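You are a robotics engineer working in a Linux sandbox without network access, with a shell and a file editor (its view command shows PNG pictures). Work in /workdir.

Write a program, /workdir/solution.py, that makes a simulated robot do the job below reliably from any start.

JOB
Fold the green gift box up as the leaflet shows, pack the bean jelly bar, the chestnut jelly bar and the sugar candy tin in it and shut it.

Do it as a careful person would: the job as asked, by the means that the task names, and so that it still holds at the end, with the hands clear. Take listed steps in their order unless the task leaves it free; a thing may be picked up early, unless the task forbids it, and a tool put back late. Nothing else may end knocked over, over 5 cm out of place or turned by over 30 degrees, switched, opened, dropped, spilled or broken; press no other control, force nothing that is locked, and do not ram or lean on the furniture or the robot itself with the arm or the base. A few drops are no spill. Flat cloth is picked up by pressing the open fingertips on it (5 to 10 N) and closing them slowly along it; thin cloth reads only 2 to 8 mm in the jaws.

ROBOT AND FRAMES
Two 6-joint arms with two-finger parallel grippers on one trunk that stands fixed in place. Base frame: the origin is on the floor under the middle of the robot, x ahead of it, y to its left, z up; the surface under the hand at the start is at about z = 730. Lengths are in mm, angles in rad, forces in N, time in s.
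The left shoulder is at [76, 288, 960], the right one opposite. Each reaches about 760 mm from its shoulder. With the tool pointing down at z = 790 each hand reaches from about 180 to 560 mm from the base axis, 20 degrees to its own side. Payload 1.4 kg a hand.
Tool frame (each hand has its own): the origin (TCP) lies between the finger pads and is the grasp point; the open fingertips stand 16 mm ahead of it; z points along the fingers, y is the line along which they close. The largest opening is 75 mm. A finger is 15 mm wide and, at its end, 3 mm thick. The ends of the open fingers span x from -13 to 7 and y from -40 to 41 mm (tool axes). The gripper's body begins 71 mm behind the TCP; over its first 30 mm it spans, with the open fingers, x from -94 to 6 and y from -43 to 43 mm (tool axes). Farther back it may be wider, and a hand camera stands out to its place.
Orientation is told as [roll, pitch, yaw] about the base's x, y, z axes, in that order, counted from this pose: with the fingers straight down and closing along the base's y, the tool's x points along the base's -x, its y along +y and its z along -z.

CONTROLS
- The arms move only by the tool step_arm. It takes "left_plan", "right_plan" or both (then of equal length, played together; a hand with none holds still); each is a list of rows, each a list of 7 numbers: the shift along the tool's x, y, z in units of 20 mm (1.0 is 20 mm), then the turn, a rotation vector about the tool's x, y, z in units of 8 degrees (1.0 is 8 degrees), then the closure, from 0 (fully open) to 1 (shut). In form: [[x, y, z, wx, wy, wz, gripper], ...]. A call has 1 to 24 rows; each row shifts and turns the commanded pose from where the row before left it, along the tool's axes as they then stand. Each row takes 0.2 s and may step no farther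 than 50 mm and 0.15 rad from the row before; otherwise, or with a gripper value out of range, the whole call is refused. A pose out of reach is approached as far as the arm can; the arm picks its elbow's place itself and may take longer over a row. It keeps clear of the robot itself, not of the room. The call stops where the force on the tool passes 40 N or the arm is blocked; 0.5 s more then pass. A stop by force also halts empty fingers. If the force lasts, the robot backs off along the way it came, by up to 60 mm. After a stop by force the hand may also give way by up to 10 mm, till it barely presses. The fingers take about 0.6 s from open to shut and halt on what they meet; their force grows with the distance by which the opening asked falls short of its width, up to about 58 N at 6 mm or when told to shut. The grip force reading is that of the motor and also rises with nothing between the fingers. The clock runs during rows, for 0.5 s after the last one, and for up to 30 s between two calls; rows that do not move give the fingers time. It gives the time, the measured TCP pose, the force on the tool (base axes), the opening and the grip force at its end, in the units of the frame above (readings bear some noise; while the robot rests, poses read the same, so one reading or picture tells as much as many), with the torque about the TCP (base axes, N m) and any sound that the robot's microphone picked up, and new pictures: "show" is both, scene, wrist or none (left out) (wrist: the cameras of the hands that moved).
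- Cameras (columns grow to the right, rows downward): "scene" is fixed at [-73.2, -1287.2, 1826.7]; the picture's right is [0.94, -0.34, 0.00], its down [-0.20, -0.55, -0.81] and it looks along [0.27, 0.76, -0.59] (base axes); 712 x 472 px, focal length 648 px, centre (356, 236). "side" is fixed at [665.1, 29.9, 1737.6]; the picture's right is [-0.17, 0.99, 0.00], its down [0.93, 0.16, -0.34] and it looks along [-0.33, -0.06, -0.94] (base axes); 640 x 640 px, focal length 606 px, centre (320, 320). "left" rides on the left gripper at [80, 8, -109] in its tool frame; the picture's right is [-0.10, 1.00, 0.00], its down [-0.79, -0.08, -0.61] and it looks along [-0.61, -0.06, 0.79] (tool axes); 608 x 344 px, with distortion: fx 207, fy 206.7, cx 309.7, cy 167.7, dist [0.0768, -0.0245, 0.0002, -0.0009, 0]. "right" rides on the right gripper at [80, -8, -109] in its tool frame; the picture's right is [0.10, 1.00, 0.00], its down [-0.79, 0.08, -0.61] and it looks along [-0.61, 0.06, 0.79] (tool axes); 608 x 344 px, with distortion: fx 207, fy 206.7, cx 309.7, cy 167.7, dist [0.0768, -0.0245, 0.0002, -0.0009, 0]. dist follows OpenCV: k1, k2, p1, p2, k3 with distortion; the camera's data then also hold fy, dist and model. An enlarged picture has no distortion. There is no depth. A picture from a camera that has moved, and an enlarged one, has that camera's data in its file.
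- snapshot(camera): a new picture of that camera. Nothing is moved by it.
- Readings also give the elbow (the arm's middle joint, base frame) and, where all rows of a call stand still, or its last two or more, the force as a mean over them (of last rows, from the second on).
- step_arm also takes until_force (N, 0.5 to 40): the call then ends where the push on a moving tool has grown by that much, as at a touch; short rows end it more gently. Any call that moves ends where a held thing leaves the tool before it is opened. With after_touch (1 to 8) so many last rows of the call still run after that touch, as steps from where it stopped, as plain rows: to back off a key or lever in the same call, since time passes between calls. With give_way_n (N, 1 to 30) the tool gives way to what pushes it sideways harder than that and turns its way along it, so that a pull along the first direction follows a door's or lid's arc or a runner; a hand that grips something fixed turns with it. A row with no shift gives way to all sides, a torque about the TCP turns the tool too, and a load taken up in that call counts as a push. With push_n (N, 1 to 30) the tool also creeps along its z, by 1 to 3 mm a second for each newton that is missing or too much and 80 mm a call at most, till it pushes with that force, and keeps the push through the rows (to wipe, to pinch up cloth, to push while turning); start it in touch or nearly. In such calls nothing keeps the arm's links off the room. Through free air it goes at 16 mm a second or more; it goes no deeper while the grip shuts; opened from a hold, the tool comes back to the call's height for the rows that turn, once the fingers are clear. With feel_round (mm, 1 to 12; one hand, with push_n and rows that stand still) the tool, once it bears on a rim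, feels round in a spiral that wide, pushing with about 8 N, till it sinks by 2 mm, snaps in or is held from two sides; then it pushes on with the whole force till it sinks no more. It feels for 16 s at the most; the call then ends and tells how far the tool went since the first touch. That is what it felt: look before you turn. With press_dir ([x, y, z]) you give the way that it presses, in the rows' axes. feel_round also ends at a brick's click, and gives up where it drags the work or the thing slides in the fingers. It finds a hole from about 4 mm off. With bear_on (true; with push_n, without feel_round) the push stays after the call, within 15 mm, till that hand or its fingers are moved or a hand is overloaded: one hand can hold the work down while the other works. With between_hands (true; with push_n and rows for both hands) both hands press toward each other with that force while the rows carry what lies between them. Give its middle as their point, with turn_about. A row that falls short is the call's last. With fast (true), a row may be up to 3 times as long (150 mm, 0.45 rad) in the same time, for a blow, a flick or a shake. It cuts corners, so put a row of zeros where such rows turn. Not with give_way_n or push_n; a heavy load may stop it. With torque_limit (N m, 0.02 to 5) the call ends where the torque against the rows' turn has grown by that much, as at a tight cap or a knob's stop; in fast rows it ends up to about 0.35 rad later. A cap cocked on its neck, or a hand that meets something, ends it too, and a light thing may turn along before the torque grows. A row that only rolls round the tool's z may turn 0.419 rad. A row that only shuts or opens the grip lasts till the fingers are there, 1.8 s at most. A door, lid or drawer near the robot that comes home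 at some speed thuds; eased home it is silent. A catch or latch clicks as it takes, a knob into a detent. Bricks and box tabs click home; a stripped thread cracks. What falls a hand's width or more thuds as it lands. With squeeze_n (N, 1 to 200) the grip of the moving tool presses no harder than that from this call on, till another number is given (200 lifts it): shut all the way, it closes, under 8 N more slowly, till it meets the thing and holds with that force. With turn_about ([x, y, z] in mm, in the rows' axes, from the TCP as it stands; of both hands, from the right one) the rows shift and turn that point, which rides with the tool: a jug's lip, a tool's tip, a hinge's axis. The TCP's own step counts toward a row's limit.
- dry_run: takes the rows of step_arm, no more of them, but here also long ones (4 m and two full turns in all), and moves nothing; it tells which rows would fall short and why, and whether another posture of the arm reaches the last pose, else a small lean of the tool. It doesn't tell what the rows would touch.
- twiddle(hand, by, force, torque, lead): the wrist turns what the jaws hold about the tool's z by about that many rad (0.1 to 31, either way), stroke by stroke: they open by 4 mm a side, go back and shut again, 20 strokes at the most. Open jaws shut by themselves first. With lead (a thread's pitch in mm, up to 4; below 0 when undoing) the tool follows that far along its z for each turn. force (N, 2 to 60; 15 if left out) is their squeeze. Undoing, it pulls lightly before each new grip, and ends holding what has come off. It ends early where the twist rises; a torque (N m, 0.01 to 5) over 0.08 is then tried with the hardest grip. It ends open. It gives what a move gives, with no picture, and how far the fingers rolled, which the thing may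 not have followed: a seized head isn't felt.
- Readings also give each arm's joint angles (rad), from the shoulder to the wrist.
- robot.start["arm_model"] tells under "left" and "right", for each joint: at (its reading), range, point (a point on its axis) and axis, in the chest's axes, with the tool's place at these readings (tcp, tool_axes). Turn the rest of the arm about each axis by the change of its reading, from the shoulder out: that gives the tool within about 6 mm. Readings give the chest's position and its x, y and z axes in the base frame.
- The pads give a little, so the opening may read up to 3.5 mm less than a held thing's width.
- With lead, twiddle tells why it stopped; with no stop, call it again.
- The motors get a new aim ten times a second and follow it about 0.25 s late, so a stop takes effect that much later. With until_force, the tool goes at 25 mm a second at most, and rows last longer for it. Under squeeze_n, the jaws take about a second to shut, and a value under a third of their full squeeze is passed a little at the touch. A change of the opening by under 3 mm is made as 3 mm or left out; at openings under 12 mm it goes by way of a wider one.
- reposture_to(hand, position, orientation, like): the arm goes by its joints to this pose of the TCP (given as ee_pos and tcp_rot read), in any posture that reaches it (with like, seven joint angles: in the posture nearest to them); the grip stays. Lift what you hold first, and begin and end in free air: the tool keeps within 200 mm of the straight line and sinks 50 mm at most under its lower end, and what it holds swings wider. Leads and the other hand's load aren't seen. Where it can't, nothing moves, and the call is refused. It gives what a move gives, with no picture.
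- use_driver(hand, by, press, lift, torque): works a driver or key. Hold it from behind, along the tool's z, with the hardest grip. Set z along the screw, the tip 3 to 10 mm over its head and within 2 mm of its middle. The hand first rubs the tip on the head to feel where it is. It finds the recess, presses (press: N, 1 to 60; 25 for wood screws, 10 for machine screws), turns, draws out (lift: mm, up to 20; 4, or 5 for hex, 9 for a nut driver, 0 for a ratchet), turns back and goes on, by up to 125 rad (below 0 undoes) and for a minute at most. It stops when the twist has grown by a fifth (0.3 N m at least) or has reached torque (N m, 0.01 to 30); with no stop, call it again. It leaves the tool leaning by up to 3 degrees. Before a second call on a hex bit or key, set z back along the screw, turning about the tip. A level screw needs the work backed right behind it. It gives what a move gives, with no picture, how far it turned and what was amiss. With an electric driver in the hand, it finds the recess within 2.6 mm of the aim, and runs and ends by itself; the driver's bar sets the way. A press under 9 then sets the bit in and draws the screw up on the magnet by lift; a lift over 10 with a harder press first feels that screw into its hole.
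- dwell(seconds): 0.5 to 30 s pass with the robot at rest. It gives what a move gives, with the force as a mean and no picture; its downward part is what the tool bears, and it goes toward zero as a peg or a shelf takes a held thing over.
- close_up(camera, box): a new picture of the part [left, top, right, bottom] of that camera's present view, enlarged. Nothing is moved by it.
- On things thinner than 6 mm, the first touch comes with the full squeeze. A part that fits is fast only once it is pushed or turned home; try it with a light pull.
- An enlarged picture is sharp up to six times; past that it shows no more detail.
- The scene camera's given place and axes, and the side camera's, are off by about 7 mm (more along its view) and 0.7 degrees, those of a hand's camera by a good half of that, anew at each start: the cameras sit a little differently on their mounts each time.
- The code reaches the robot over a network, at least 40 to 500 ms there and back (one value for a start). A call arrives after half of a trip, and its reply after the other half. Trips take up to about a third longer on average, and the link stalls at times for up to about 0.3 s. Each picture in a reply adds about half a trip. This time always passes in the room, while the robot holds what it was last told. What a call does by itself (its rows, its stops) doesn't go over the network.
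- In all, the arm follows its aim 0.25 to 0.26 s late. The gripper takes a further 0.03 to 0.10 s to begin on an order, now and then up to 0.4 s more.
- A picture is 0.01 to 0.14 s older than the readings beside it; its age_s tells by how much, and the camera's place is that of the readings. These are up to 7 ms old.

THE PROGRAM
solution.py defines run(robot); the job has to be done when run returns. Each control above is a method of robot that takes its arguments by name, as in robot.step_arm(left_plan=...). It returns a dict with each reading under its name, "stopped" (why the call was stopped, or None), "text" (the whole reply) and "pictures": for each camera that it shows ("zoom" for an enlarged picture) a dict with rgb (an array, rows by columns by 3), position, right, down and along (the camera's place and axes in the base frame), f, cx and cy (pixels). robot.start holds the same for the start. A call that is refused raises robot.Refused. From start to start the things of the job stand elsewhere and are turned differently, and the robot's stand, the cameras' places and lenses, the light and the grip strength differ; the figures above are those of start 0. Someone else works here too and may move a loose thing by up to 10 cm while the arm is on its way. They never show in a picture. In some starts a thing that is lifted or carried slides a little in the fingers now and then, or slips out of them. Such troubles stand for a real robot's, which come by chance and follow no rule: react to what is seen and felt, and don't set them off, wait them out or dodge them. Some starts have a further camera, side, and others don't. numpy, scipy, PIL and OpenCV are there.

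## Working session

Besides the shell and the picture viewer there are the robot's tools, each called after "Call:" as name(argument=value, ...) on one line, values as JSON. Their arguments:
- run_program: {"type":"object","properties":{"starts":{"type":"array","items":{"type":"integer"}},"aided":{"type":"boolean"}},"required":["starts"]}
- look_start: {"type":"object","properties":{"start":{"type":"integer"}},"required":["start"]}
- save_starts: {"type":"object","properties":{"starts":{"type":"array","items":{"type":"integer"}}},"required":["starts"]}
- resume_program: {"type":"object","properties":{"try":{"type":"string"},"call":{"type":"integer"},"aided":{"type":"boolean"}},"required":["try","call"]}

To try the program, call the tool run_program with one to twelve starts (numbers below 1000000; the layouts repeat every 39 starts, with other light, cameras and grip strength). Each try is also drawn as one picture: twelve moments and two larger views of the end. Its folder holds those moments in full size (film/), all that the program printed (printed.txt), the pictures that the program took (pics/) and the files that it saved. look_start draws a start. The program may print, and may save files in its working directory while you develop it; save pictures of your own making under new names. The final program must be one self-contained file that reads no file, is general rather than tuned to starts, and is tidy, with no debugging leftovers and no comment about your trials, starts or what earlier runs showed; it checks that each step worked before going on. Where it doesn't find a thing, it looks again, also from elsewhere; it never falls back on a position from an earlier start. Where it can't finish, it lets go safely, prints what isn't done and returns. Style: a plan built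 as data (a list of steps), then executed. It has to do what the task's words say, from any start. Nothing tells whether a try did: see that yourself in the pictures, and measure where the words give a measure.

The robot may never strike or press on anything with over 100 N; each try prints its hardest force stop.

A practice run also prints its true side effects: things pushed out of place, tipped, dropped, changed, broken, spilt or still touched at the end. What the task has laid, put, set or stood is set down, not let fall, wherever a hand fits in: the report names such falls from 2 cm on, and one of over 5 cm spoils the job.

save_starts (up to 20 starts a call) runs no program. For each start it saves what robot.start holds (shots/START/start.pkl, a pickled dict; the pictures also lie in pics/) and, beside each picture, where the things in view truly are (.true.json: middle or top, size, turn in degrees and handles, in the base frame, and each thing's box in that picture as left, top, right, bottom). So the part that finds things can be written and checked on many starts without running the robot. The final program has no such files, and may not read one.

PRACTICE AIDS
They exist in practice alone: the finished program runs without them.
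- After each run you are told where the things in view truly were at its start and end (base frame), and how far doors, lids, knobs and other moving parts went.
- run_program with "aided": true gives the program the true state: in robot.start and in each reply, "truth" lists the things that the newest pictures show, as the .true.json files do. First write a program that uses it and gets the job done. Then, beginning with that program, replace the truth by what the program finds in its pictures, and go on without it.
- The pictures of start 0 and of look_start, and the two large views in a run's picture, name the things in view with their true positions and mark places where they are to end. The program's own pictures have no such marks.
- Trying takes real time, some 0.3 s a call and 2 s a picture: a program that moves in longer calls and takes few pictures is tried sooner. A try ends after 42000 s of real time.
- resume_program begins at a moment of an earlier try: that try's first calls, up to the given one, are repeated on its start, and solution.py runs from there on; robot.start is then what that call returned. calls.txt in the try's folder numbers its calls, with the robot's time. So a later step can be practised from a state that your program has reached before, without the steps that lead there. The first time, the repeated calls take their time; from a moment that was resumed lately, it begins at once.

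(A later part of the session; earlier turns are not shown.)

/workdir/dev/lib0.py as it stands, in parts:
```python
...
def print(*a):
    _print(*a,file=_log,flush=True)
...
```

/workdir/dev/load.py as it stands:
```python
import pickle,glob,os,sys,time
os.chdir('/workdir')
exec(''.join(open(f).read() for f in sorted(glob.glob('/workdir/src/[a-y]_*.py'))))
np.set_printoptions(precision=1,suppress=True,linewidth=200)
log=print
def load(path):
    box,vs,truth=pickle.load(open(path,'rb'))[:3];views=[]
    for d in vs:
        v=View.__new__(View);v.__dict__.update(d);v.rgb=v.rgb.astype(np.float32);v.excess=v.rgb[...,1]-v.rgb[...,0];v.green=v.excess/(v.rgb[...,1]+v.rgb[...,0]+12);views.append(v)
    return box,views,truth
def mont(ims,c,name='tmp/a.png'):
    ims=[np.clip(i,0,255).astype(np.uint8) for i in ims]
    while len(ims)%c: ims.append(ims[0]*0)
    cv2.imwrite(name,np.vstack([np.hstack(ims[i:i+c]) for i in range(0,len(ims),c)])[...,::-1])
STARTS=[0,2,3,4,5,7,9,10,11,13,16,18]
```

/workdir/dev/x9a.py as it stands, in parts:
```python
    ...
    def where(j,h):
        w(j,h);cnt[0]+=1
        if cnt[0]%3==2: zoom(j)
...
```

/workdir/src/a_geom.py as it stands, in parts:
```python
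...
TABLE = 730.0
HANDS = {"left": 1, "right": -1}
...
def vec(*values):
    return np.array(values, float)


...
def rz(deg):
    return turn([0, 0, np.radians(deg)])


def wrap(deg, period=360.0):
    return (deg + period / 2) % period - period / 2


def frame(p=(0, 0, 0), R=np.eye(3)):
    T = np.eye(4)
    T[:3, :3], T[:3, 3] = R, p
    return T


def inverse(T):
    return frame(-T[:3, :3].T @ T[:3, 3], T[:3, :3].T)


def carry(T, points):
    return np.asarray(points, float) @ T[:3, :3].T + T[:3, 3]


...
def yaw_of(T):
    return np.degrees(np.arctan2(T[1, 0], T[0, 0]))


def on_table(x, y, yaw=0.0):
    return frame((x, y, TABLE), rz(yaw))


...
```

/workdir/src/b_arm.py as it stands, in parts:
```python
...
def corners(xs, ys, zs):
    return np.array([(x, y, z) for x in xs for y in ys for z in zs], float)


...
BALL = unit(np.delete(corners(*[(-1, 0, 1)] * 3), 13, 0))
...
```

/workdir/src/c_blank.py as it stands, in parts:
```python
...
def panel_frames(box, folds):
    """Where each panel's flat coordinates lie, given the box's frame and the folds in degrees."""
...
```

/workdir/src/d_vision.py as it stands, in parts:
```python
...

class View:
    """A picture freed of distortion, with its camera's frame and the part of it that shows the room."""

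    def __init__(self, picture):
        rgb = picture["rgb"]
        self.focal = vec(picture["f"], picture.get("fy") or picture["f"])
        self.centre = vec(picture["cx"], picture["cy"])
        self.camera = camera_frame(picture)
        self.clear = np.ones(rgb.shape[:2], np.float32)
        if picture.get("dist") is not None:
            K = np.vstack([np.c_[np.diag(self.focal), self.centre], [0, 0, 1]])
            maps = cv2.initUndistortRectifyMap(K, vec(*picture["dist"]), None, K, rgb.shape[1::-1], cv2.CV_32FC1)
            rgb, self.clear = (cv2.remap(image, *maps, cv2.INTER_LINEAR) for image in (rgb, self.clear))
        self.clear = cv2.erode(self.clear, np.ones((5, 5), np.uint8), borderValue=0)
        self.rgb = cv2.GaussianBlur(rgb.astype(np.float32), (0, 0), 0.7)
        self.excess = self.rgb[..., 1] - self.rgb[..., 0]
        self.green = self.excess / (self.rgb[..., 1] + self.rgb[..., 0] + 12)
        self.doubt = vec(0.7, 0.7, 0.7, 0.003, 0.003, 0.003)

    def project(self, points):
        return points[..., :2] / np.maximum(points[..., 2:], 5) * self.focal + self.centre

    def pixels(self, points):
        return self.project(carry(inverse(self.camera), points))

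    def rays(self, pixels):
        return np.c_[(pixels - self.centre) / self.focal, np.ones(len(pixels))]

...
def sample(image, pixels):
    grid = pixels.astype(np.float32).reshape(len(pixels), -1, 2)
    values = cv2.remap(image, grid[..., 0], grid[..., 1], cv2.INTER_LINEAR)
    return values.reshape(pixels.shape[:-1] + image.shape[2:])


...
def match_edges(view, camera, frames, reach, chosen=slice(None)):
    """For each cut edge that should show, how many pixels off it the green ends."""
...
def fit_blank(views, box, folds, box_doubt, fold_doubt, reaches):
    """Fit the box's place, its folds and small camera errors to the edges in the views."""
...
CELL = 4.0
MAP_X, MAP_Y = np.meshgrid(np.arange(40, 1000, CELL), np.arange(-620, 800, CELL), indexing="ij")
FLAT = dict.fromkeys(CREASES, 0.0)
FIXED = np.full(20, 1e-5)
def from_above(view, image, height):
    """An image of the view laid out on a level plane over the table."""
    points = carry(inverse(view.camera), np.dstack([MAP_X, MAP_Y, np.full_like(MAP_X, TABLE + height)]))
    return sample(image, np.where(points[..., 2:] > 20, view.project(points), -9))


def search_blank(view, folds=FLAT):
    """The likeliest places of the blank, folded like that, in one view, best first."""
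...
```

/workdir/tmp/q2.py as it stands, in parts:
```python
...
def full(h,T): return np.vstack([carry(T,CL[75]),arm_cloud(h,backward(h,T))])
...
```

View /workdir/tmp/a.png

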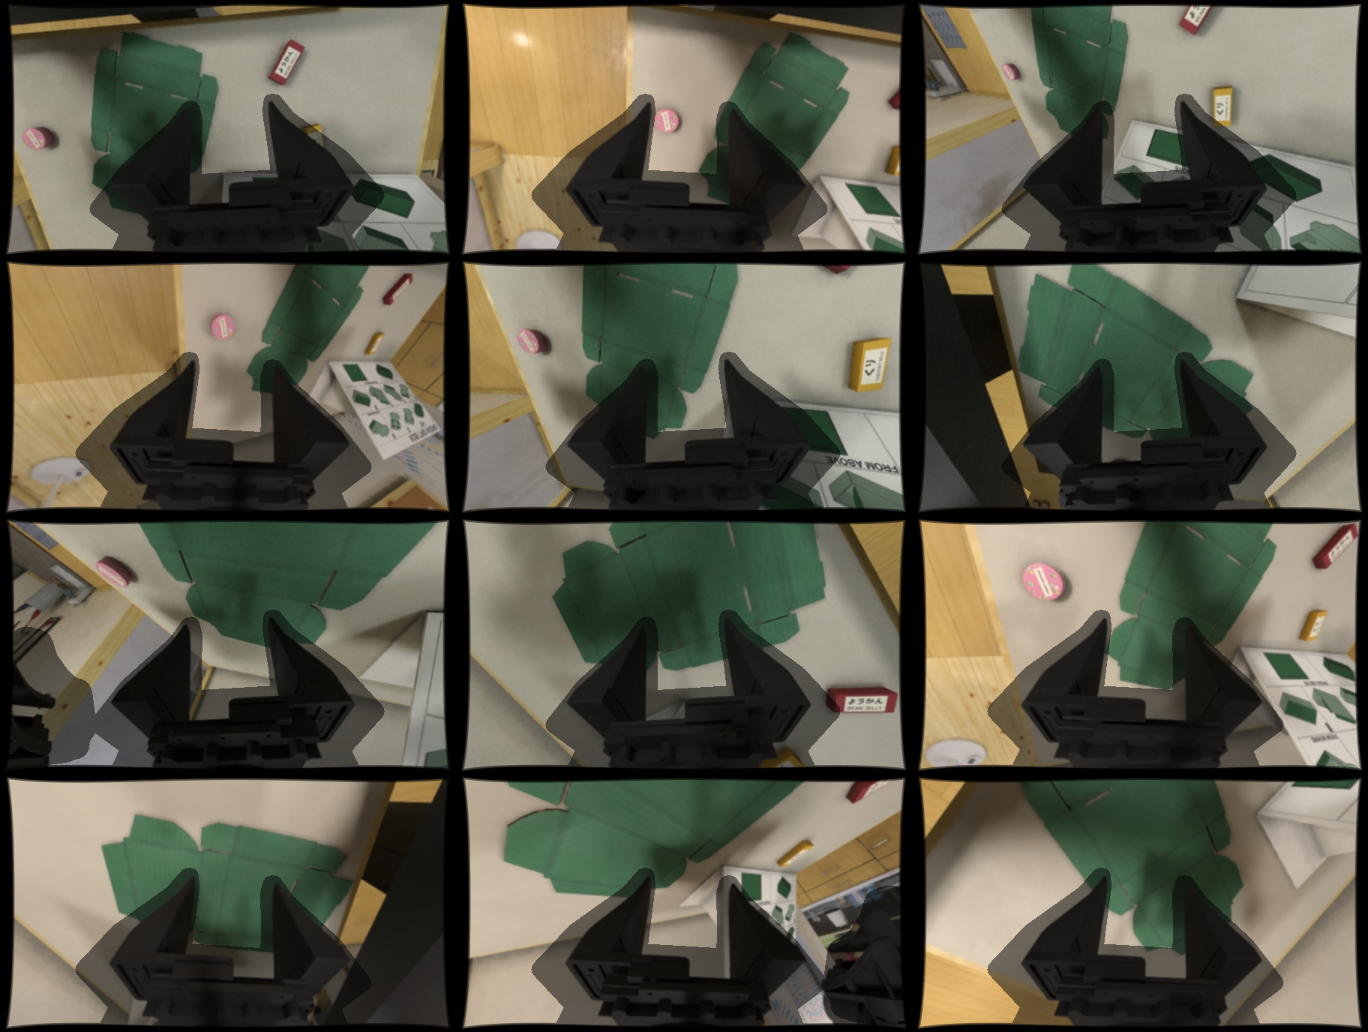

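```bash
cd /workdir && cat > tmp/t1.py <<'E'
exec(open('/workdir/dev/load.py').read())
box,views,truth=load('runs/069_start16/views.pkl')
ims=[]
for k in (1,3,8,9,10,11):
    view=views[k]
    view.doubt = vec(20, 20, 20, 0.08, 0.08, 0.08)
    reaches = (30, 24, 20, 16, 12, 8, 6, 4, 3, 3)
    fits=[fit_blank([view], box, FLAT, FIXED[:6], FIXED[6:], reaches) for box in search_blank(view)+[on_table(322,27,-19)]]
    print(k,[(f.hits.sum(),f.misses.sum(),f.box[:2,3],round(yaw_of(f.box))) for f in fits], np.percentile(view.green[view.green>.05],[10,50,90]).tolist())
    f=max(fits,key=lambda f:f.hits.sum()-f.misses.sum())
    im=view.rgb.copy();e=match_edges(view,f.cameras[0],panel_frames(f.box,FLAT),3)
    for q,o in zip(view.project(e.point),e.found&(abs(e.offset)<1.2)): cv2.circle(im,tuple(np.round(q).astype(int)),1,(255,255,0) if o else (255,0,0),-1)
    ims.append(im)
mont(ims,2)
E
python3 tmp/t1.py
```

```text
1 [(np.int64(176), np.int64(52), array([328.,   8.]), -18), (np.int64(60), np.int64(203), array([412., -16.]), 162), (np.int64(66), np.int64(252), array([316.,  40.]), -114), (np.int64(183), np.int64(45), array([322.,  27.]), -19)] [0.13352062702178955, 0.17424416542053223, 0.19714374840259552]
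3 [(np.int64(215), np.int64(45), array([308.,   4.]), -18), (np.int64(73), np.int64(192), array([392., -16.]), 162), (np.int64(218), np.int64(42), array([322.,  27.]), -19)] [0.10615233182907105, 0.17285822331905365, 0.19339952170848848]
8 [(np.int64(172), np.int64(36), array([312.,  24.]), -18), (np.int64(51), np.int64(163), array([400.,  -0.]), 162), (np.int64(18), np.int64(164), array([300.,   8.]), -132), (np.int64(172), np.int64(35), array([322.,  27.]), -19)] [0.1395061880350113, 0.1747402623295784, 0.19375435262918472]
9 [(np.int64(202), np.int64(43), array([324.,  24.]), -18), (np.int64(64), np.int64(199), array([412.,  -4.]), 162), (np.int64(43), np.int64(142), array([316.,  36.]), 60), (np.int64(203), np.int64(42), array([322.,  27.]), -19)] [0.1497245877981186, 0.1773584932088852, 0.19223424792289734]
10 [(np.int64(150), np.int64(61), array([316.,  36.]), -24), (np.int64(59), np.int64(151), array([408.,  16.]), 156), (np.int64(21), np.int64(131), array([396., -20.]), -144), (np.int64(148), np.int64(63), array([322.,  27.]), -19)] [0.1509241670370102, 0.17581121623516083, 0.19110820591449737]
11 [(np.int64(101), np.int64(87), array([324.,  32.]), -24), (np.int64(37), np.int64(175), array([400.,  -4.]), 162), (np.int64(25), np.int64(221), array([396., -24.]), -102), (np.int64(105), np.int64(84), array([322.,  27.]), -19)] [0.14507277309894562, 0.16934919357299805, 0.18847458064556122]
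```

View /workdir/tmp/a.png

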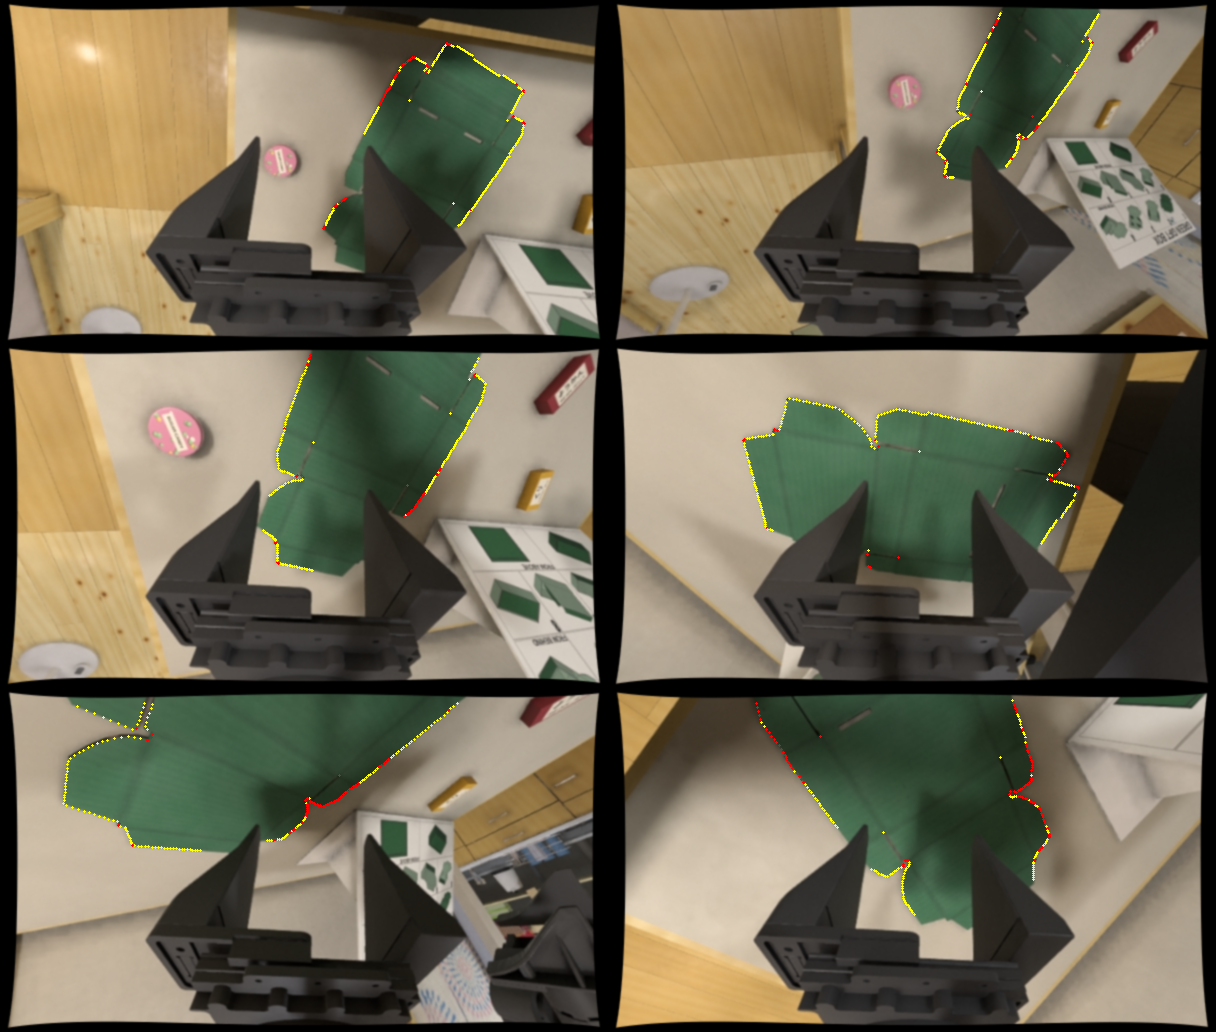

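```bash
cd /workdir && cat > tmp/t1.py <<'E'
exec(open('/workdir/dev/load.py').read())
def balance(rgb):
    g=np.ones(3)
    for tol in (.35,.15):
        p=rgb[::4,::4].reshape(-1,3)/g;m=(p.min(1)>50)&(p.min(1)>(1-tol)*p.max(1))
        g=g*np.median(p[m]/p[m].mean(1,keepdims=True),0)
    return g,m.mean()
np.set_printoptions(precision=2)
for s in STARTS:
    box,views,truth=load(f'runs/069_start{s}/views.pkl')
    for h in HANDS:
        G=[];gr=[];col={n:[] for n in('bean jelly bar','chestnut jelly bar','sugar candy tin')};br=[]
        for v in views:
            if v.hand!=h: continue
            g,f=balance(v.rgb);G.append(np.r_[g,f]);r=v.rgb/g;green=(r[...,1]-r[...,0])/(r[...,1]+r[...,0]+12);gr.append(np.percentile(green[green>.1],[10,50,90]))
        G=np.array(G);print(s,h,G.min(0),G.max(0),np.mean(gr,0),np.percentile(v.green[v.green>.08],50).round(2))
ims=[]
for s in STARTS:
    box,views,truth=load(f'runs/069_start{s}/views.pkl');off=box[:3,3]-truth['green gift box']['centre'] if box is not None else 0
    for n in('bean jelly bar','chestnut jelly bar','sugar candy tin'):
        c=np.array(truth[n]['centre'])+off
        v=max(views,key=lambda v:(sample(v.clear,v.pixels(c[None]+BALL*(35,35,5))).mean()-carry(inverse(v.camera),c)[2]/2000)*(carry(inverse(v.camera),c)[2]>0))
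        p=v.pixels(c);k=55*207/carry(inverse(v.camera),c)[2]
        g=np.dstack(np.meshgrid(np.linspace(-k,k,150),np.linspace(-k,k,150)))+p
        ims.append(sample((v.rgb/balance(v.rgb)[0]).astype(np.float32),g))
mont(ims,9)
E
python3 tmp/t1.py
```

```text
0 left [1.03 1.02 0.94 0.34] [1.04 1.02 0.95 0.6 ] [0.18 0.21 0.24] 0.2
0 right [1.05 1.02 0.92 0.36] [1.06 1.02 0.93 0.52] [0.19 0.22 0.23] 0.2
2 left [1.02 1.02 0.94 0.35] [1.03 1.03 0.96 0.58] [0.19 0.21 0.24] 0.24
2 right [0.98 1.03 0.98 0.35] [0.98 1.03 0.99 0.51] [0.19 0.22 0.24] 0.24
3 left [1.05 1.02 0.91 0.32] [1.06 1.02 0.93 0.54] [0.18 0.21 0.23] 0.18
3 right [1.06 1.01 0.91 0.24] [1.08 1.01 0.92 0.44] [0.18 0.21 0.23] 0.18
4 left [1.04 1.01 0.93 0.45] [1.05 1.02 0.95 0.61] [0.18 0.21 0.23] 0.21
4 right [1.03 1.01 0.95 0.37] [1.04 1.01 0.96 0.46] [0.19 0.21 0.23] 0.21
5 left [1.03 1.03 0.92 0.31] [1.04 1.03 0.94 0.5 ] [0.18 0.21 0.23] 0.2
5 right [1.03 1.02 0.93 0.24] [1.04 1.03 0.94 0.41] [0.18 0.21 0.23] 0.2
7 left [1.02 1.02 0.95 0.33] [1.03 1.03 0.96 0.55] [0.19 0.22 0.24] 0.23
7 right [0.99 1.01 0.99 0.26] [1.   1.01 1.   0.45] [0.2  0.22 0.24] 0.23
9 left [1.   1.01 0.97 0.41] [1.01 1.01 0.98 0.6 ] [0.19 0.21 0.24] 0.2
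9 right [1.03 1.01 0.95 0.36] [1.04 1.01 0.96 0.53] [0.18 0.21 0.23] 0.2
10 left [1.03 1.03 0.92 0.31] [1.05 1.03 0.94 0.49] [0.18 0.21 0.23] 0.21
10 right [1.03 1.03 0.94 0.24] [1.03 1.03 0.95 0.43] [0.18 0.21 0.23] 0.21
11 left [1.01 1.02 0.95 0.44] [1.02 1.02 0.97 0.62] [0.19 0.21 0.24] 0.23
11 right [1.   1.02 0.97 0.42] [1.01 1.02 0.98 0.53] [0.19 0.22 0.24] 0.23
13 left [1.03 1.02 0.93 0.32] [1.05 1.02 0.95 0.56] [0.19 0.22 0.23] 0.21
13 right [1.02 1.03 0.94 0.32] [1.03 1.03 0.96 0.51] [0.19 0.21 0.23] 0.21
16 left [1.04 1.03 0.91 0.37] [1.06 1.03 0.93 0.56] [0.18 0.21 0.24] 0.17
16 right [1.08 1.01 0.89 0.36] [1.09 1.01 0.91 0.46] [0.18 0.21 0.22] 0.17
18 left [1.01 1.04 0.93 0.25] [1.03 1.04 0.95 0.46] [0.19 0.22 0.23] 0.22
18 right [1.02 1.04 0.93 0.1 ] [1.03 1.04 0.94 0.45] [0.18 0.22 0.24] 0.22
```

View /workdir/tmp/a.png

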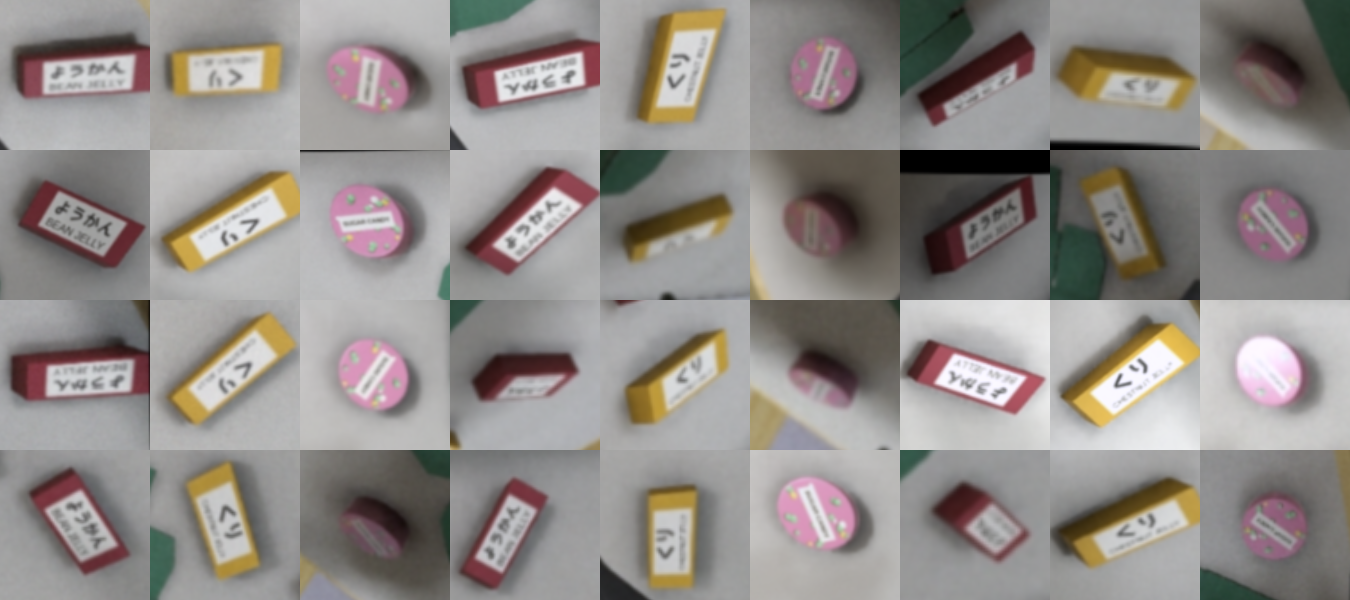

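```bash
cd /workdir && python3 - <<'E'
import re
s=open('src/d_vision.py').read()
s=s.replace('''class View:
    """A picture freed of distortion, with''','''def balanced(rgb):
    """The picture without its colour cast, taking the table's mat for grey."""
    for tolerance in (0.35, 0.15):
        pixels = rgb[::4, ::4].reshape(-1, 3)
        grey = pixels[pixels.min(1) > np.maximum(50, (1 - tolerance) * pixels.max(1))]
        if len(grey) > 100:
            rgb = rgb / np.median(grey / grey.mean(1, keepdims=True), 0)
    return rgb


def contrast(a, b):
    return (a - b) / (a + b + 12)


class View:
    """A picture freed of distortion, with''')
s=s.replace('''        self.rgb = cv2.GaussianBlur(rgb.astype(np.float32), (0, 0), 0.7)
        self.excess = self.rgb[..., 1] - self.rgb[..., 0]
        self.green = self.excess / (self.rgb[..., 1] + self.rgb[..., 0] + 12)
        self.doubt''','''        self.rgb = balanced(cv2.GaussianBlur(rgb.astype(np.float32), (0, 0), 0.7))
        red, green, blue = cv2.split(self.rgb)
        self.excess, self.green = green - red, contrast(green, red)
        self.tints = {"red": contrast((red + blue) / 2, green), "yellow": contrast(np.minimum(red, green), blue)}
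        self.doubt''')
open('src/d_vision.py','w').write(s)
s=open('dev/load.py').read()
s=s.replace("v.rgb=v.rgb.astype(np.float32);v.excess=v.rgb[...,1]-v.rgb[...,0];v.green=v.excess/(v.rgb[...,1]+v.rgb[...,0]+12);","v.rgb=balanced(v.rgb.astype(np.float32));red,green,blue=cv2.split(v.rgb);v.excess,v.green=green-red,contrast(green,red);v.tints={'red':contrast((red+blue)/2,green),'yellow':contrast(np.minimum(red,green),blue)};")
open('dev/load.py','w').write(s)
E
git mv src/e_rig.py src/f_rig.py 2>/dev/null || mv src/e_rig.py src/f_rig.py; mv src/f_job.py src/g_job.py
cat > src/e_scene.py <<'E'
# ---------------------------------------------------------------- seeing the sweets, the table and the leaflet

SWEET_HEIGHT = 18.0
BAR = corners((-37, 37), (-15, 15), (0, SWEET_HEIGHT))
TIN = np.vstack([corners([23.5], [0], (0, SWEET_HEIGHT)) @ rz(angle) for angle in range(0, 360, 15)])
Sweet = namedtuple("Sweet", "shape width tint levels")
SWEETS = {
    "bean jelly bar": Sweet(BAR, 30, "red", (0.06, 0.14)),
    "chestnut jelly bar": Sweet(BAR, 30, "yellow", (0.14, 0.25, 0.38)),
    "sugar candy tin": Sweet(TIN, 47, "red", (0.03, 0.07)),
}
COMPASS = np.array([rz(angle)[0, :2] for angle in range(0, 360, 10)])


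def fit_outline(view, shape, outline):
    """The pose on the table in which a convex thing best fills that outline, and its misfit in mm."""
    extent = (outline @ COMPASS.T).max(0)
    ray = view.camera[:3, :3] @ view.rays((outline.min(0) + outline.max(0))[None] / 2)[0]
    depth = (TABLE + SWEET_HEIGHT / 2 - view.camera[2, 3]) / min(ray[2], -0.01)
    scale = depth / view.focal[0]
    if depth > 600 or not 35 < np.ptp(outline, axis=0).max() * scale < 170:
        return np.inf, None

    def residuals(x):
        return np.r_[((view.pixels(carry(on_table(*x[:3]), shape)) @ COMPASS.T).max(0) + x[3] - extent) * scale, 3 * x[3]]

    x, y, _ = view.camera[:3, 3] + depth * ray
    yaw = min(range(0, 180, 15), key=lambda yaw: np.abs(residuals((x, y, yaw, 0))).sum())
    fit = least_squares(residuals, (x, y, yaw, 0), max_nfev=10)
    return np.sqrt(np.mean(fit.fun ** 2)), on_table(*fit.x[:3])


def sight_sweet(view, sweet):
    """The misfit and pose of each blob that shows whole, lies on the mat or the card and has the sweet's colour and shape."""
    found = []
    for threshold in sweet.levels:
        mask = cv2.morphologyEx((view.tints[sweet.tint] > threshold).astype(np.uint8), cv2.MORPH_CLOSE, np.ones((5, 5)))
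        for contour in cv2.findContours(mask, cv2.RETR_EXTERNAL, cv2.CHAIN_APPROX_SIMPLE)[0]:
            hull = cv2.convexHull(contour)
            if cv2.contourArea(hull) < 120:
                continue
            outline = hull[:, 0].astype(float)
            around = outline[(outline @ COMPASS.T).argmax(0)] + 4 * COMPASS
            if sample(view.clear, around).min() > 0.99 and np.median(sample(view.tints["yellow"], around)) < 0.12:
                found.append(fit_outline(view, sweet.shape, outline))
    return [(misfit, pose) for misfit, pose in found if misfit < 2.2]


def find_sweet(views, sweet):
    """The sweet's pose as the views show it best, or None."""
    found = [(misfit + np.linalg.norm(pose[:3, 3] - view.camera[:3, 3]) / 100, pose)
             for view in views for misfit, pose in sight_sweet(view, sweet)]
    return min(found, key=lambda entry: entry[0])[1] if found else None


E
cat > tmp/t1.py <<'E'
exec(open('/workdir/dev/load.py').read())
for s in STARTS:
    box,views,truth=load(f'runs/069_start{s}/views.pkl')
    if box is None: continue
    b=truth['green gift box'];G=box@inverse(on_table(*b['centre'][:2],b['yaw']+90))
    G=frame(box[:3,3]-vec(*b['centre'][:2],730))
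    for n,sw in SWEETS.items():
        t=time.time();T=G@on_table(*truth[n]['centre'][:2],truth[n]['yaw']);o=[]
        for k,v in enumerate(views):
            f=sight_sweet(v,sw)
            if f:
                m,p=min(f,key=lambda e:e[0]);w=max(np.linalg.norm(p[:2,3]-T[:2,3]) for _,p in f);o.append(f'{k}:{m:.1f}/{w:.0f}')
        p=find_sweet(views,sw)
        print(s,n[:5],T[:2,3].round(),None if p is None else (p[:2,3]-T[:2,3],round(wrap(yaw_of(p)-yaw_of(T),180))),' '.join(o),round(time.time()-t,1))
E
python3 tmp/t1.py
```

```text
0 bean  [330. 121.] (array([-3.2, -0.9]), 0) 1:1.0/6 2:0.9/3 3:1.0/4 7:0.7/3 0.1
0 chest [416.  88.] (array([-3.5, -0.3]), 0) 2:1.5/5 3:1.3/3 4:0.7/4 8:1.0/4 0.1
0 sugar [ 476. -327.] (array([ 3.1, -0.8]), 80) 2:0.9/8 4:0.5/3 6:0.7/10 8:0.7/3 0.1
2 bean  [242. 275.] (array([-1.7,  0.8]), 2) 0:0.8/3 7:0.7/2 0.1
2 chest [366. 347.] (array([-1.9,  2.4]), 0) 2:0.8/3 3:1.2/2 4:0.9/3 8:1.0/4 10:0.7/4 0.1
2 sugar [ 247. -147.] (array([ 0.3, -2.2]), -85) 0:0.8/3 1:0.6/1 2:1.0/4 11:0.5/2 0.1
3 bean  [452. 251.] (array([6.6, 7.4]), -3) 3:0.9/5 8:0.8/2 10:0.6/10 0.1
3 chest [578. 278.] (array([ 0.7, -0.7]), -1) 1:0.8/2 3:1.1/10 8:0.8/1 0.1
3 sugar [ 453. -110.] (array([-0.1, -3.9]), 32) 2:0.9/3 4:0.5/2 6:0.6/4 0.1
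4 bean  [290.  17.] (array([0.5, 0.8]), -1) 0:0.9/1 1:0.7/3 2:0.9/2 3:1.0/2 5:0.7/1 7:0.8/2 0.1
4 chest [407. 241.] (array([-0.3,  1.3]), 0) 3:1.0/3 4:0.7/1 10:0.8/8 0.1
4 sugar [ 265. -148.] (array([-1.5,  1.2]), 28) 0:0.7/2 1:0.6/2 2:0.7/2 3:0.5/2 9:0.6/2 11:0.6/1 0.2
5 bean  [460. 349.] (array([-1.7,  0.2]), 1) 3:0.9/5 4:1.0/2 8:0.8/6 10:0.8/13 0.1
5 chest [532. 248.] (array([4.4, 5.7]), -4) 3:1.2/6 10:0.7/7 0.0
5 sugar [ 545. -151.] (array([-1.1, -1.8]), 23) 2:0.9/3 3:0.9/1 4:0.6/2 0.1
7 bean  [511. 124.] None  0.0
7 chest [281.  44.] (array([1. , 0.7]), -1) 0:0.9/0 1:0.7/2 3:1.0/2 5:0.6/1 0.1
7 sugar [ 308. -317.] (array([-1. , -0.5]), 80) 2:0.9/3 3:0.5/1 4:0.5/3 8:0.4/1 0.1
9 bean  [195. 269.] (array([-1.4,  0.4]), 0) 0:0.8/1 3:1.0/1 0.1
9 chest [306. 262.] (array([-0.9, -0.7]), 1) 2:0.8/2 3:1.0/1 4:0.9/1 8:0.8/3 10:0.8/4 0.1
9 sugar [ 313. -154.] (array([0.9, 0.8]), 2) 0:0.8/3 2:0.7/2 3:0.5/1 4:0.7/3 6:0.7/8 8:0.6/1 0.1
10 bean  [508. 284.] (array([1.4, 2.4]), -2) 1:0.8/2 3:1.1/6 8:0.8/3 10:0.7/3 0.1
10 chest [601. 258.] (array([ 2.9, -1.1]), -1) 10:1.4/2 11:0.7/3 0.1
10 sugar [ 518. -166.] (array([ 5.9, -5.6]), 62) 2:0.9/3 3:0.8/4 4:0.6/2 6:0.7/8 0.1
11 bean  [414. 216.] (array([ 1.2, -2.8]), 0) 1:0.9/4 2:1.0/3 4:0.9/3 8:0.9/1 10:0.9/6 0.1
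11 chest [215. 100.] (array([1. , 0.6]), 0) 0:0.7/0 1:0.9/3 7:0.7/1 0.1
11 sugar [ 247. -331.] (array([-0.9,  0. ]), 40) 1:1.0/1 2:1.1/5 0.1
13 bean  [381. 411.] (array([-2. ,  1.4]), 1) 2:0.9/2 3:1.2/7 8:0.8/6 10:0.7/8 0.1
13 chest [314. 320.] (array([-1.3, -0.5]), 1) 2:0.8/1 3:1.2/7 8:0.8/4 0.1
13 sugar [445. -83.] (array([ 3.5, -2. ]), -23) 2:0.5/4 4:0.6/3 6:0.6/4 0.1
18 bean  [633. 344.] (array([-1.2,  4.6]), -1) 8:1.2/5 0.1
18 chest [511. 438.] (array([-1.1,  1.1]), 0) 3:1.1/5 4:0.9/2 10:0.9/11 0.1
18 sugar [410.   6.] (array([0.5, 0.8]), -22) 2:0.7/1 3:0.6/1 4:0.5/1 8:0.5/2 9:0.4/1 0.1
```

```bash
cd /workdir && cat > tmp/t2.py <<'E'
exec(open('/workdir/dev/load.py').read())
ims=[]
for s,ks in ((11,(2,3,4,8)),(2,(2,3,5,8)),(13,(2,3,8,10))):
    box,views,truth=load(f'runs/069_start{s}/views.pkl')
    ims+=[cv2.resize(views[k].rgb,None,fx=.75,fy=.75) for k in ks]
mont([ims[4*j+i] for i in range(4) for j in range(3)],3)
E
python3 tmp/t2.py; ls shots/11 shots/11/pics
```

```text
shots/11:
pics
start.pkl

shots/11/pics:
000_left.json
000_left.png
000_left.true.json
000_right.json
000_right.png
000_right.true.json
000_scene.json
000_scene.png
000_scene.true.json
000_side.json
000_side.png
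000_side.true.json
```

View /workdir/tmp/a.png

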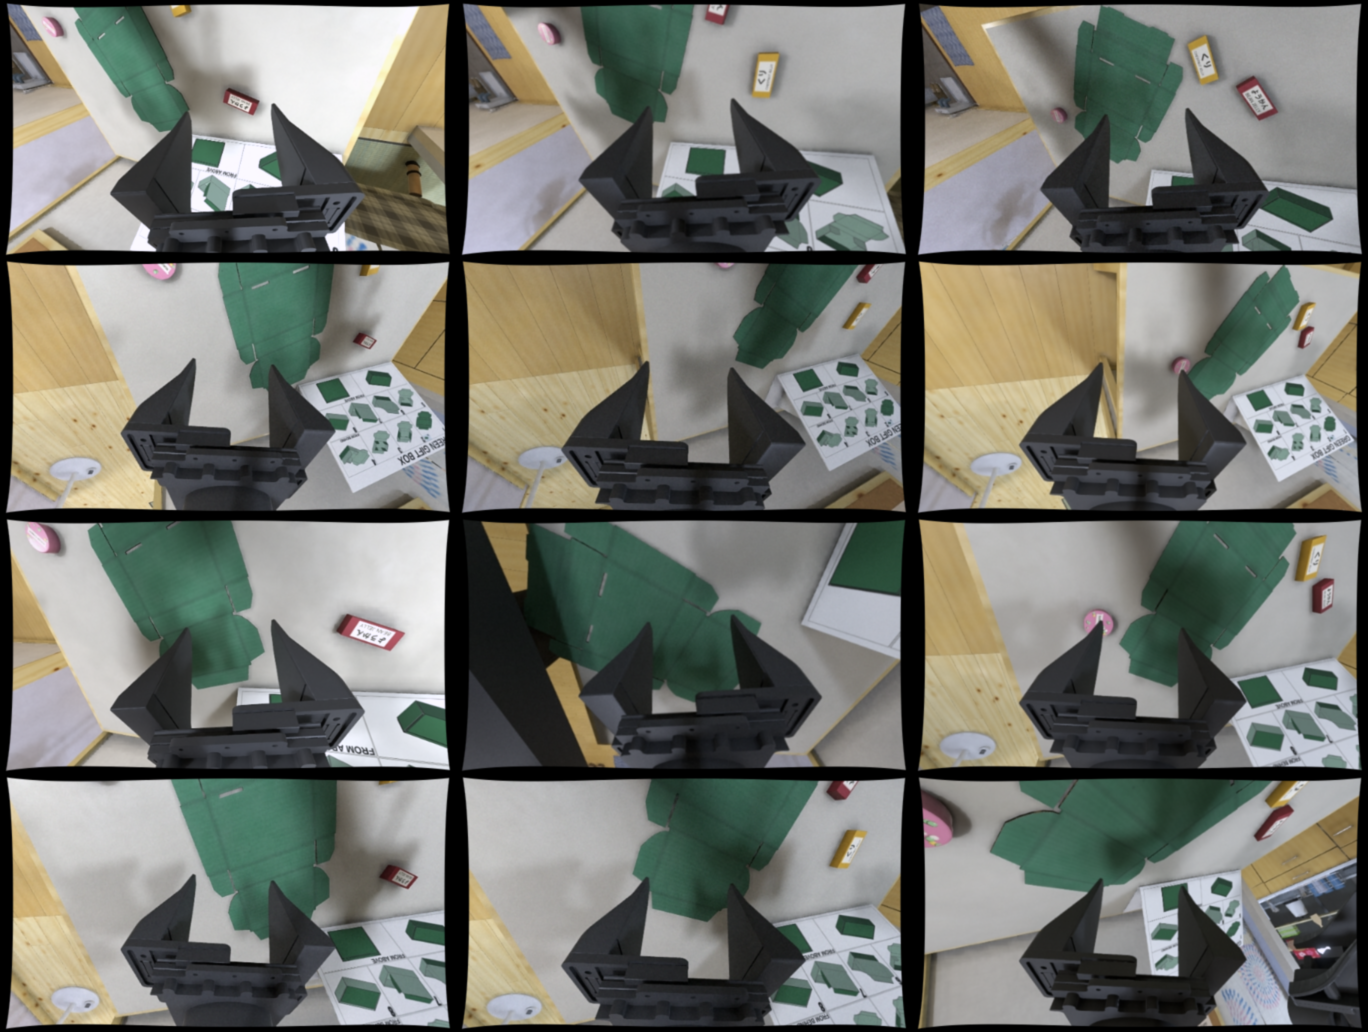

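```bash
cd /workdir && cat > tmp/t2.py <<'E'
exec(open('/workdir/dev/load.py').read())
from scipy.optimize import minimize
def smp(v,img,P):
    p=carry(inverse(v.camera),P);return sample(img,np.where(p[...,2:]>20,v.project(p),-9))
ims=[]
for s,(x0,y0) in ((11,(517+20,231)),(2,(515,339)),(9,(540,359))):
    box,views,truth=load(f'runs/069_start{s}/views.pkl')
    S,Y=np.meshgrid(np.arange(400,-40,-1.),np.arange(260,-260,-1.),indexing='ij')
    def plane(x,k=1): return np.dstack([x[0]+S*np.cos(np.radians(x[1]))+Y*np.radians(x[2]),y0+Y,730+S*np.sin(np.radians(x[1]))])[::k,::k]
    def cost(x):
        P=plane(x,4)[15:-15,12:-12];g=np.array([smp(v,np.clip(v.green,0,.2),P) for v in views]);w=np.array([smp(v,v.clear,P) for v in views])
        m=(g*w).sum(0)/(w.sum(0)+1e-6);return ((g-m)**2*w).sum()/np.maximum(w.sum(0)-1,0).sum()
    x=min(((a,b,0) for a in range(x0-60,x0+40,6) for b in range(40,64,3)),key=cost)
    x=minimize(cost,x,method='Nelder-Mead',options=dict(initial_simplex=x+np.vstack([np.zeros(3),2*np.eye(3)]))).x;print(s,x,cost(x))
    P=plane(x);w=np.array([smp(v,v.clear,P)/np.linalg.norm(P-v.camera[:3,3],axis=2)**4*1e10 for v in views])[...,None]
    im=(np.array([smp(v,v.rgb,P) for v in views])*w).sum(0)/(w.sum(0)+1e-9)
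    im[::50,::4]=(255,0,0);im[::4,10::50]=(255,0,0);ims.append(im)
mont(ims,3)
ims=[]
for s in STARTS:
    box,views,truth=load(f'runs/069_start{s}/views.pkl')
    P=np.dstack([MAP_X,MAP_Y,MAP_X*0+730]);w=np.array([smp(v,v.clear,P)*((v.camera[2,3]-730)/np.linalg.norm(P-v.camera[:3,3],axis=2))**8 for v in views])[...,None]
    im=(np.array([smp(v,v.rgb,P) for v in views])*w).sum(0)/(w.sum(0)+1e-12);ims.append(im[::-1,::-1])
mont(ims,4,'tmp/b.png')
E
python3 tmp/t2.py
```

```text
11 [524.5  60.8  -5.9] 0.00019958602
2 [527.8  59.6  -5. ] 0.00025262177
9 [525.9  57.5  -1.8] 0.00021875252
```

View /workdir/tmp/a.png

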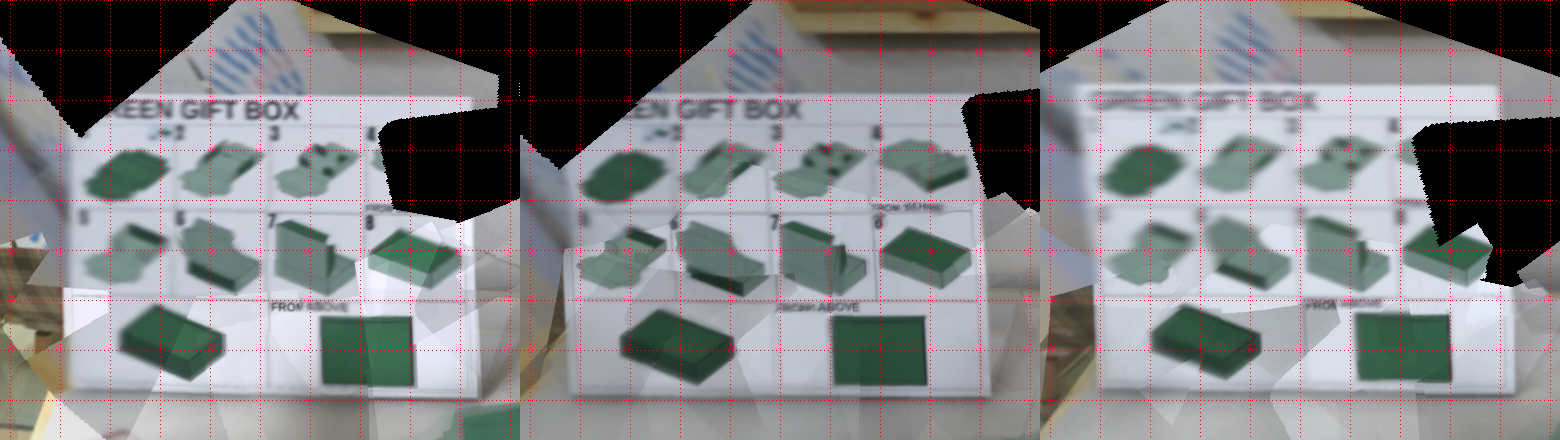

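View /workdir/tmp/b.png

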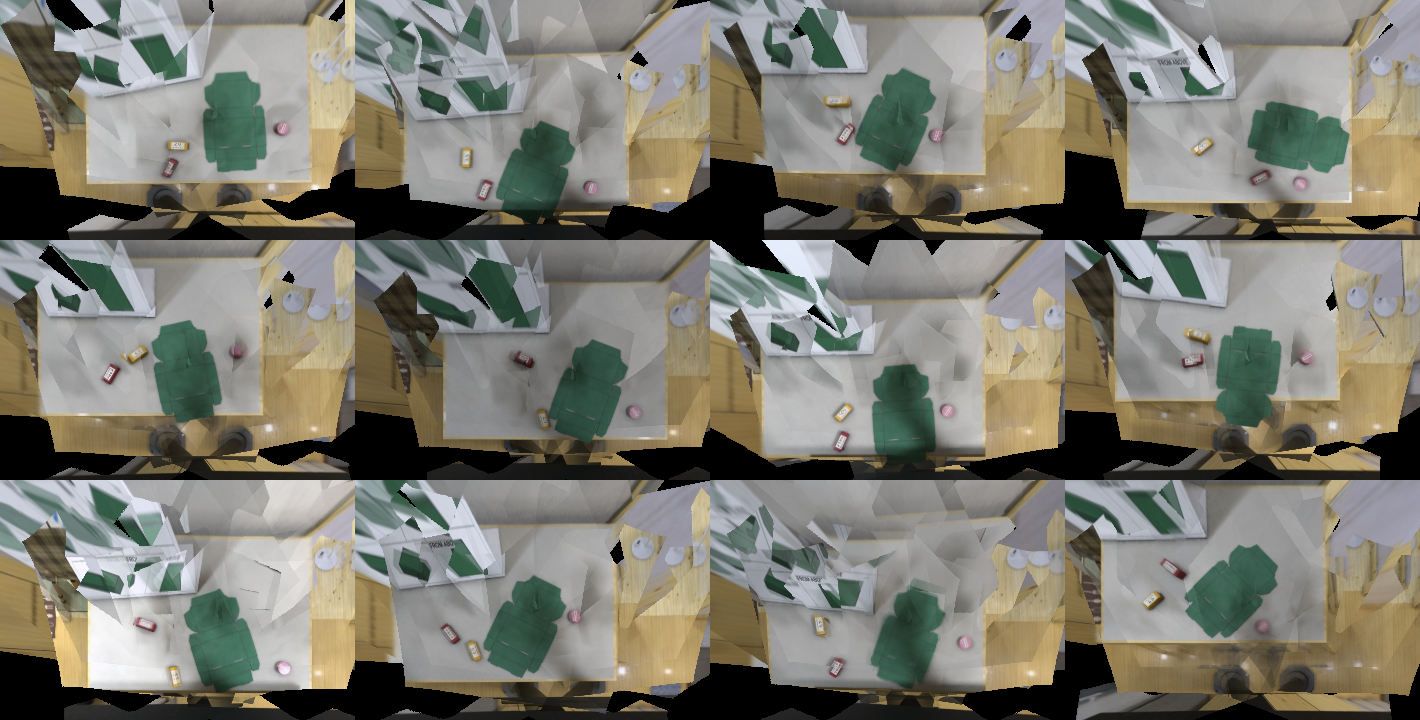

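```bash
cd /workdir && cat >> src/e_scene.py <<'E'
TABLE_WIDTH, RIM = 900.0, 8.0


def find_table(views):
    """The x of the table's front edge and the y of its right one: there the grey mat gives way to wood."""
    wood, seen = 0, 1e-3
    for view in views:
        telling = view.clear * (view.rgb[..., 0] > 40) * (view.green < 0.08)
        wood += from_above(view, telling * np.clip(view.tints["yellow"] / 0.1 - 1, -1, 1), 0)
        seen += from_above(view, telling, 0)

    def edge(places, profile):
        return places[5 + np.correlate(profile, [1] * 5 + [-1] * 5).argmax()] - CELL / 2 - RIM

    wood, xs, ys = wood / seen, MAP_X[:, 0], MAP_Y[0]
    front = edge(xs, wood[xs < 480][:, np.abs(ys - 100) < 300].sum(1))
    return front, edge(ys, wood[np.abs(xs - front - 200) < 180][:, ys < -100].sum(0))


SLOPE = vec(np.cos(np.radians(60)), 0, np.sin(np.radians(60)))


def on_leaflet(across, up):
    """A grid of points on the leaning leaflet, from the middle of its foot."""
    return np.array([s * SLOPE + (0, y, 0) for y in across for s in up])


LEAFLET = on_leaflet(range(-215, 216, 10), range(0, 311, 10))
DRAWINGS = np.vstack([on_leaflet((-135, -100, -65), (27, 50, 73)), on_leaflet((70, 105, 140), (48, 60)),
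                      on_leaflet((145, 170), [223]), on_leaflet((-160, -130), [150])])
MARGINS = np.vstack([on_leaflet((-160, -40, 35, 175), (30, 70)), on_leaflet((-135, -100, -65, 70, 140), [97]),
                     on_leaflet((145, 170), [262]), on_leaflet((-160, -130), [185])])


def find_leaflet(views):
    """The frame of the leaflet's foot, from the pattern of its dark green drawings; None if no view shows it."""
    feet = corners(np.arange(380, 900, 8), np.arange(-400, 640, 12), [TABLE])
    marks, signs = np.vstack([DRAWINGS, MARGINS]), np.r_[np.ones(len(DRAWINGS)), np.full(len(MARGINS), -1.5)]
    options = []
    for yaw in range(-20, 21, 4):
        scores = 0
        for view in views:
            dark = (view.green > 0.13) * view.clear
            scores += sample(dark, view.pixels(feet[:, None] + marks @ rz(yaw).T)) @ signs
        options.append((scores.max(), frame(feet[scores.argmax()], rz(yaw))))
    score, foot = max(options, key=lambda option: option[0])
    return foot if score > 14 else None


E
cat > tmp/t2.py <<'E'
exec(open('/workdir/dev/load.py').read().replace("log=print","log=print"))
E={0:245,2:160,3:297,4:200,5:280,7:195,9:140,10:335,11:140,13:190,16:150,18:335}
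ims=[];out={}
for s in STARTS:
    box,views,truth=load(f'runs/069_start{s}/views.pkl')
    t=time.time();f,r=find_table(views);t1=time.time();L=find_leaflet([views[k] for k in (2,3,4,8)])
    g=box[0,3]-truth['green gift box']['centre'][0] if box is not None else 0
    print(s,f,r,'e',E[s],'gauge',round(g),'diff',round(f-g-E[s]),None if L is None else (L[:2,3],round(yaw_of(L))),round(t1-t,1),round(time.time()-t1,1))
    v=views[3];im=v.rgb.copy()
    if L is not None:
        for q in v.pixels(carry(L,LEAFLET[::3])): cv2.circle(im,tuple(np.round(q).astype(int)),0,(255,0,0),-1)
    ims.append(im[60:,250:])
    out[s]=(box,f,r,L,{n:find_sweet(views,sw) for n,sw in SWEETS.items()})
mont(ims,4);pickle.dump(out,open('tmp/scenes.pkl','wb'))
E
python3 tmp/t2.py; grep -h misfit -A3 runs/069_start{0,10,18,3}/log.txt | cut -c1-400
```

```text
0 266.0 -446.0 e 245 gauge 22 diff -1 (array([644., 224.]), 4) 0.1 0.5
2 154.0 -298.0 e 160 gauge 6 diff -12 (array([532., 344.]), 4) 0.1 0.4
3 302.0 -306.0 e 297 gauge 5 diff 0 (array([700., 380.]), 0) 0.1 0.4
4 186.0 -350.0 e 200 gauge -10 diff -4 (array([588., 320.]), 0) 0.1 0.4
5 294.0 -250.0 e 280 gauge 0 diff 14 (array([468.,  80.]), -20) 0.1 0.4
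7 202.0 -454.0 e 195 gauge 3 diff 4 (array([612., 224.]), 0) 0.1 0.4
9 130.0 -306.0 e 140 gauge -16 diff 6 (array([532., 356.]), 0) 0.1 0.4
10 358.0 -298.0 e 335 gauge 9 diff 14 (array([476.,  92.]), -20) 0.1 0.4
11 150.0 -450.0 e 140 gauge 0 diff 10 (array([524., 212.]), 0) 0.1 0.4
13 194.0 -246.0 e 190 gauge -5 diff 9 (array([588., 416.]), 8) 0.1 0.5
16 158.0 -302.0 e 150 gauge 0 diff 8 (array([484., 368.]), -4) 0.1 0.4
18 346.0 -246.0 e 335 gauge 1 diff 10 (array([764., 452.]), 4) 0.1 0.4
misfit [2.3 1.3 1.9 1.3 3.  1.5 1.1 1.7 1.8] [(array([ 5.8, -3.1,  2.2,  2.9, -6. , -2.4]), array([ 0.1,  0.1, -0.3, -2.7,  1.9, -1.6])), (array([-5.8,  3.1,  8.1, -0.1,  1. ,  2.9]), array([ 0. ,  0.1,  0.7, -7.3, -0.5,  2.9]))]
True cpu 3.8790229689999998 t 48.1
--
misfit [1.4 2.4 2.7 1.9 1.8 1.6 2.1 2.  1.6 2.8] [(array([ 5.6, -3.3,  2.3,  2.8, -2.5, -1.8]), array([-0.3, -0.1,  0.2, -1.1,  2. , -0.4])), (array([-5.6,  3.3,  0.4,  3.5, -2. ,  8. ]), array([ 0.4, -0.5,  0.1, -3.9, -1.5,  3. ]))]
True cpu 4.269738491 t 45.7
--
misfit [1.3 1.7 1.3 2.  1.9 1.4 1.9 2.1 3.3 3.2] [(array([ 0.7,  5.4,  3.3,  0.2,  0.4, -3.3]), array([-0.3, -0.2,  0.8, -0.9,  1. ,  5.5])), (array([-0.8, -5.4,  3.2, -1.2, -3.8,  5.3]), array([ 0.3,  0.3,  0.2, -1.1, -0.2, -7.4]))]
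True cpu 4.059357045 t 45.1
--
misfit [1.8 1.2 1.8 2.8 1.8 2.4 2.1 2.7 2.2 5.1 4.  2.1] [(array([-5.2, -1.2,  4.7, -0.2, -6.4,  1.4]), array([-0.4,  0. ,  0.3, -3.7,  0.1, -2.3])), (array([ 5.2,  1.2, -0.2, -0.9, -1.2, -1.9]), array([ 0.2, -0.4,  0.8, -0.2, -2.9, -0.2]))]
True cpu 3.7826217449999997 t 45.4
```

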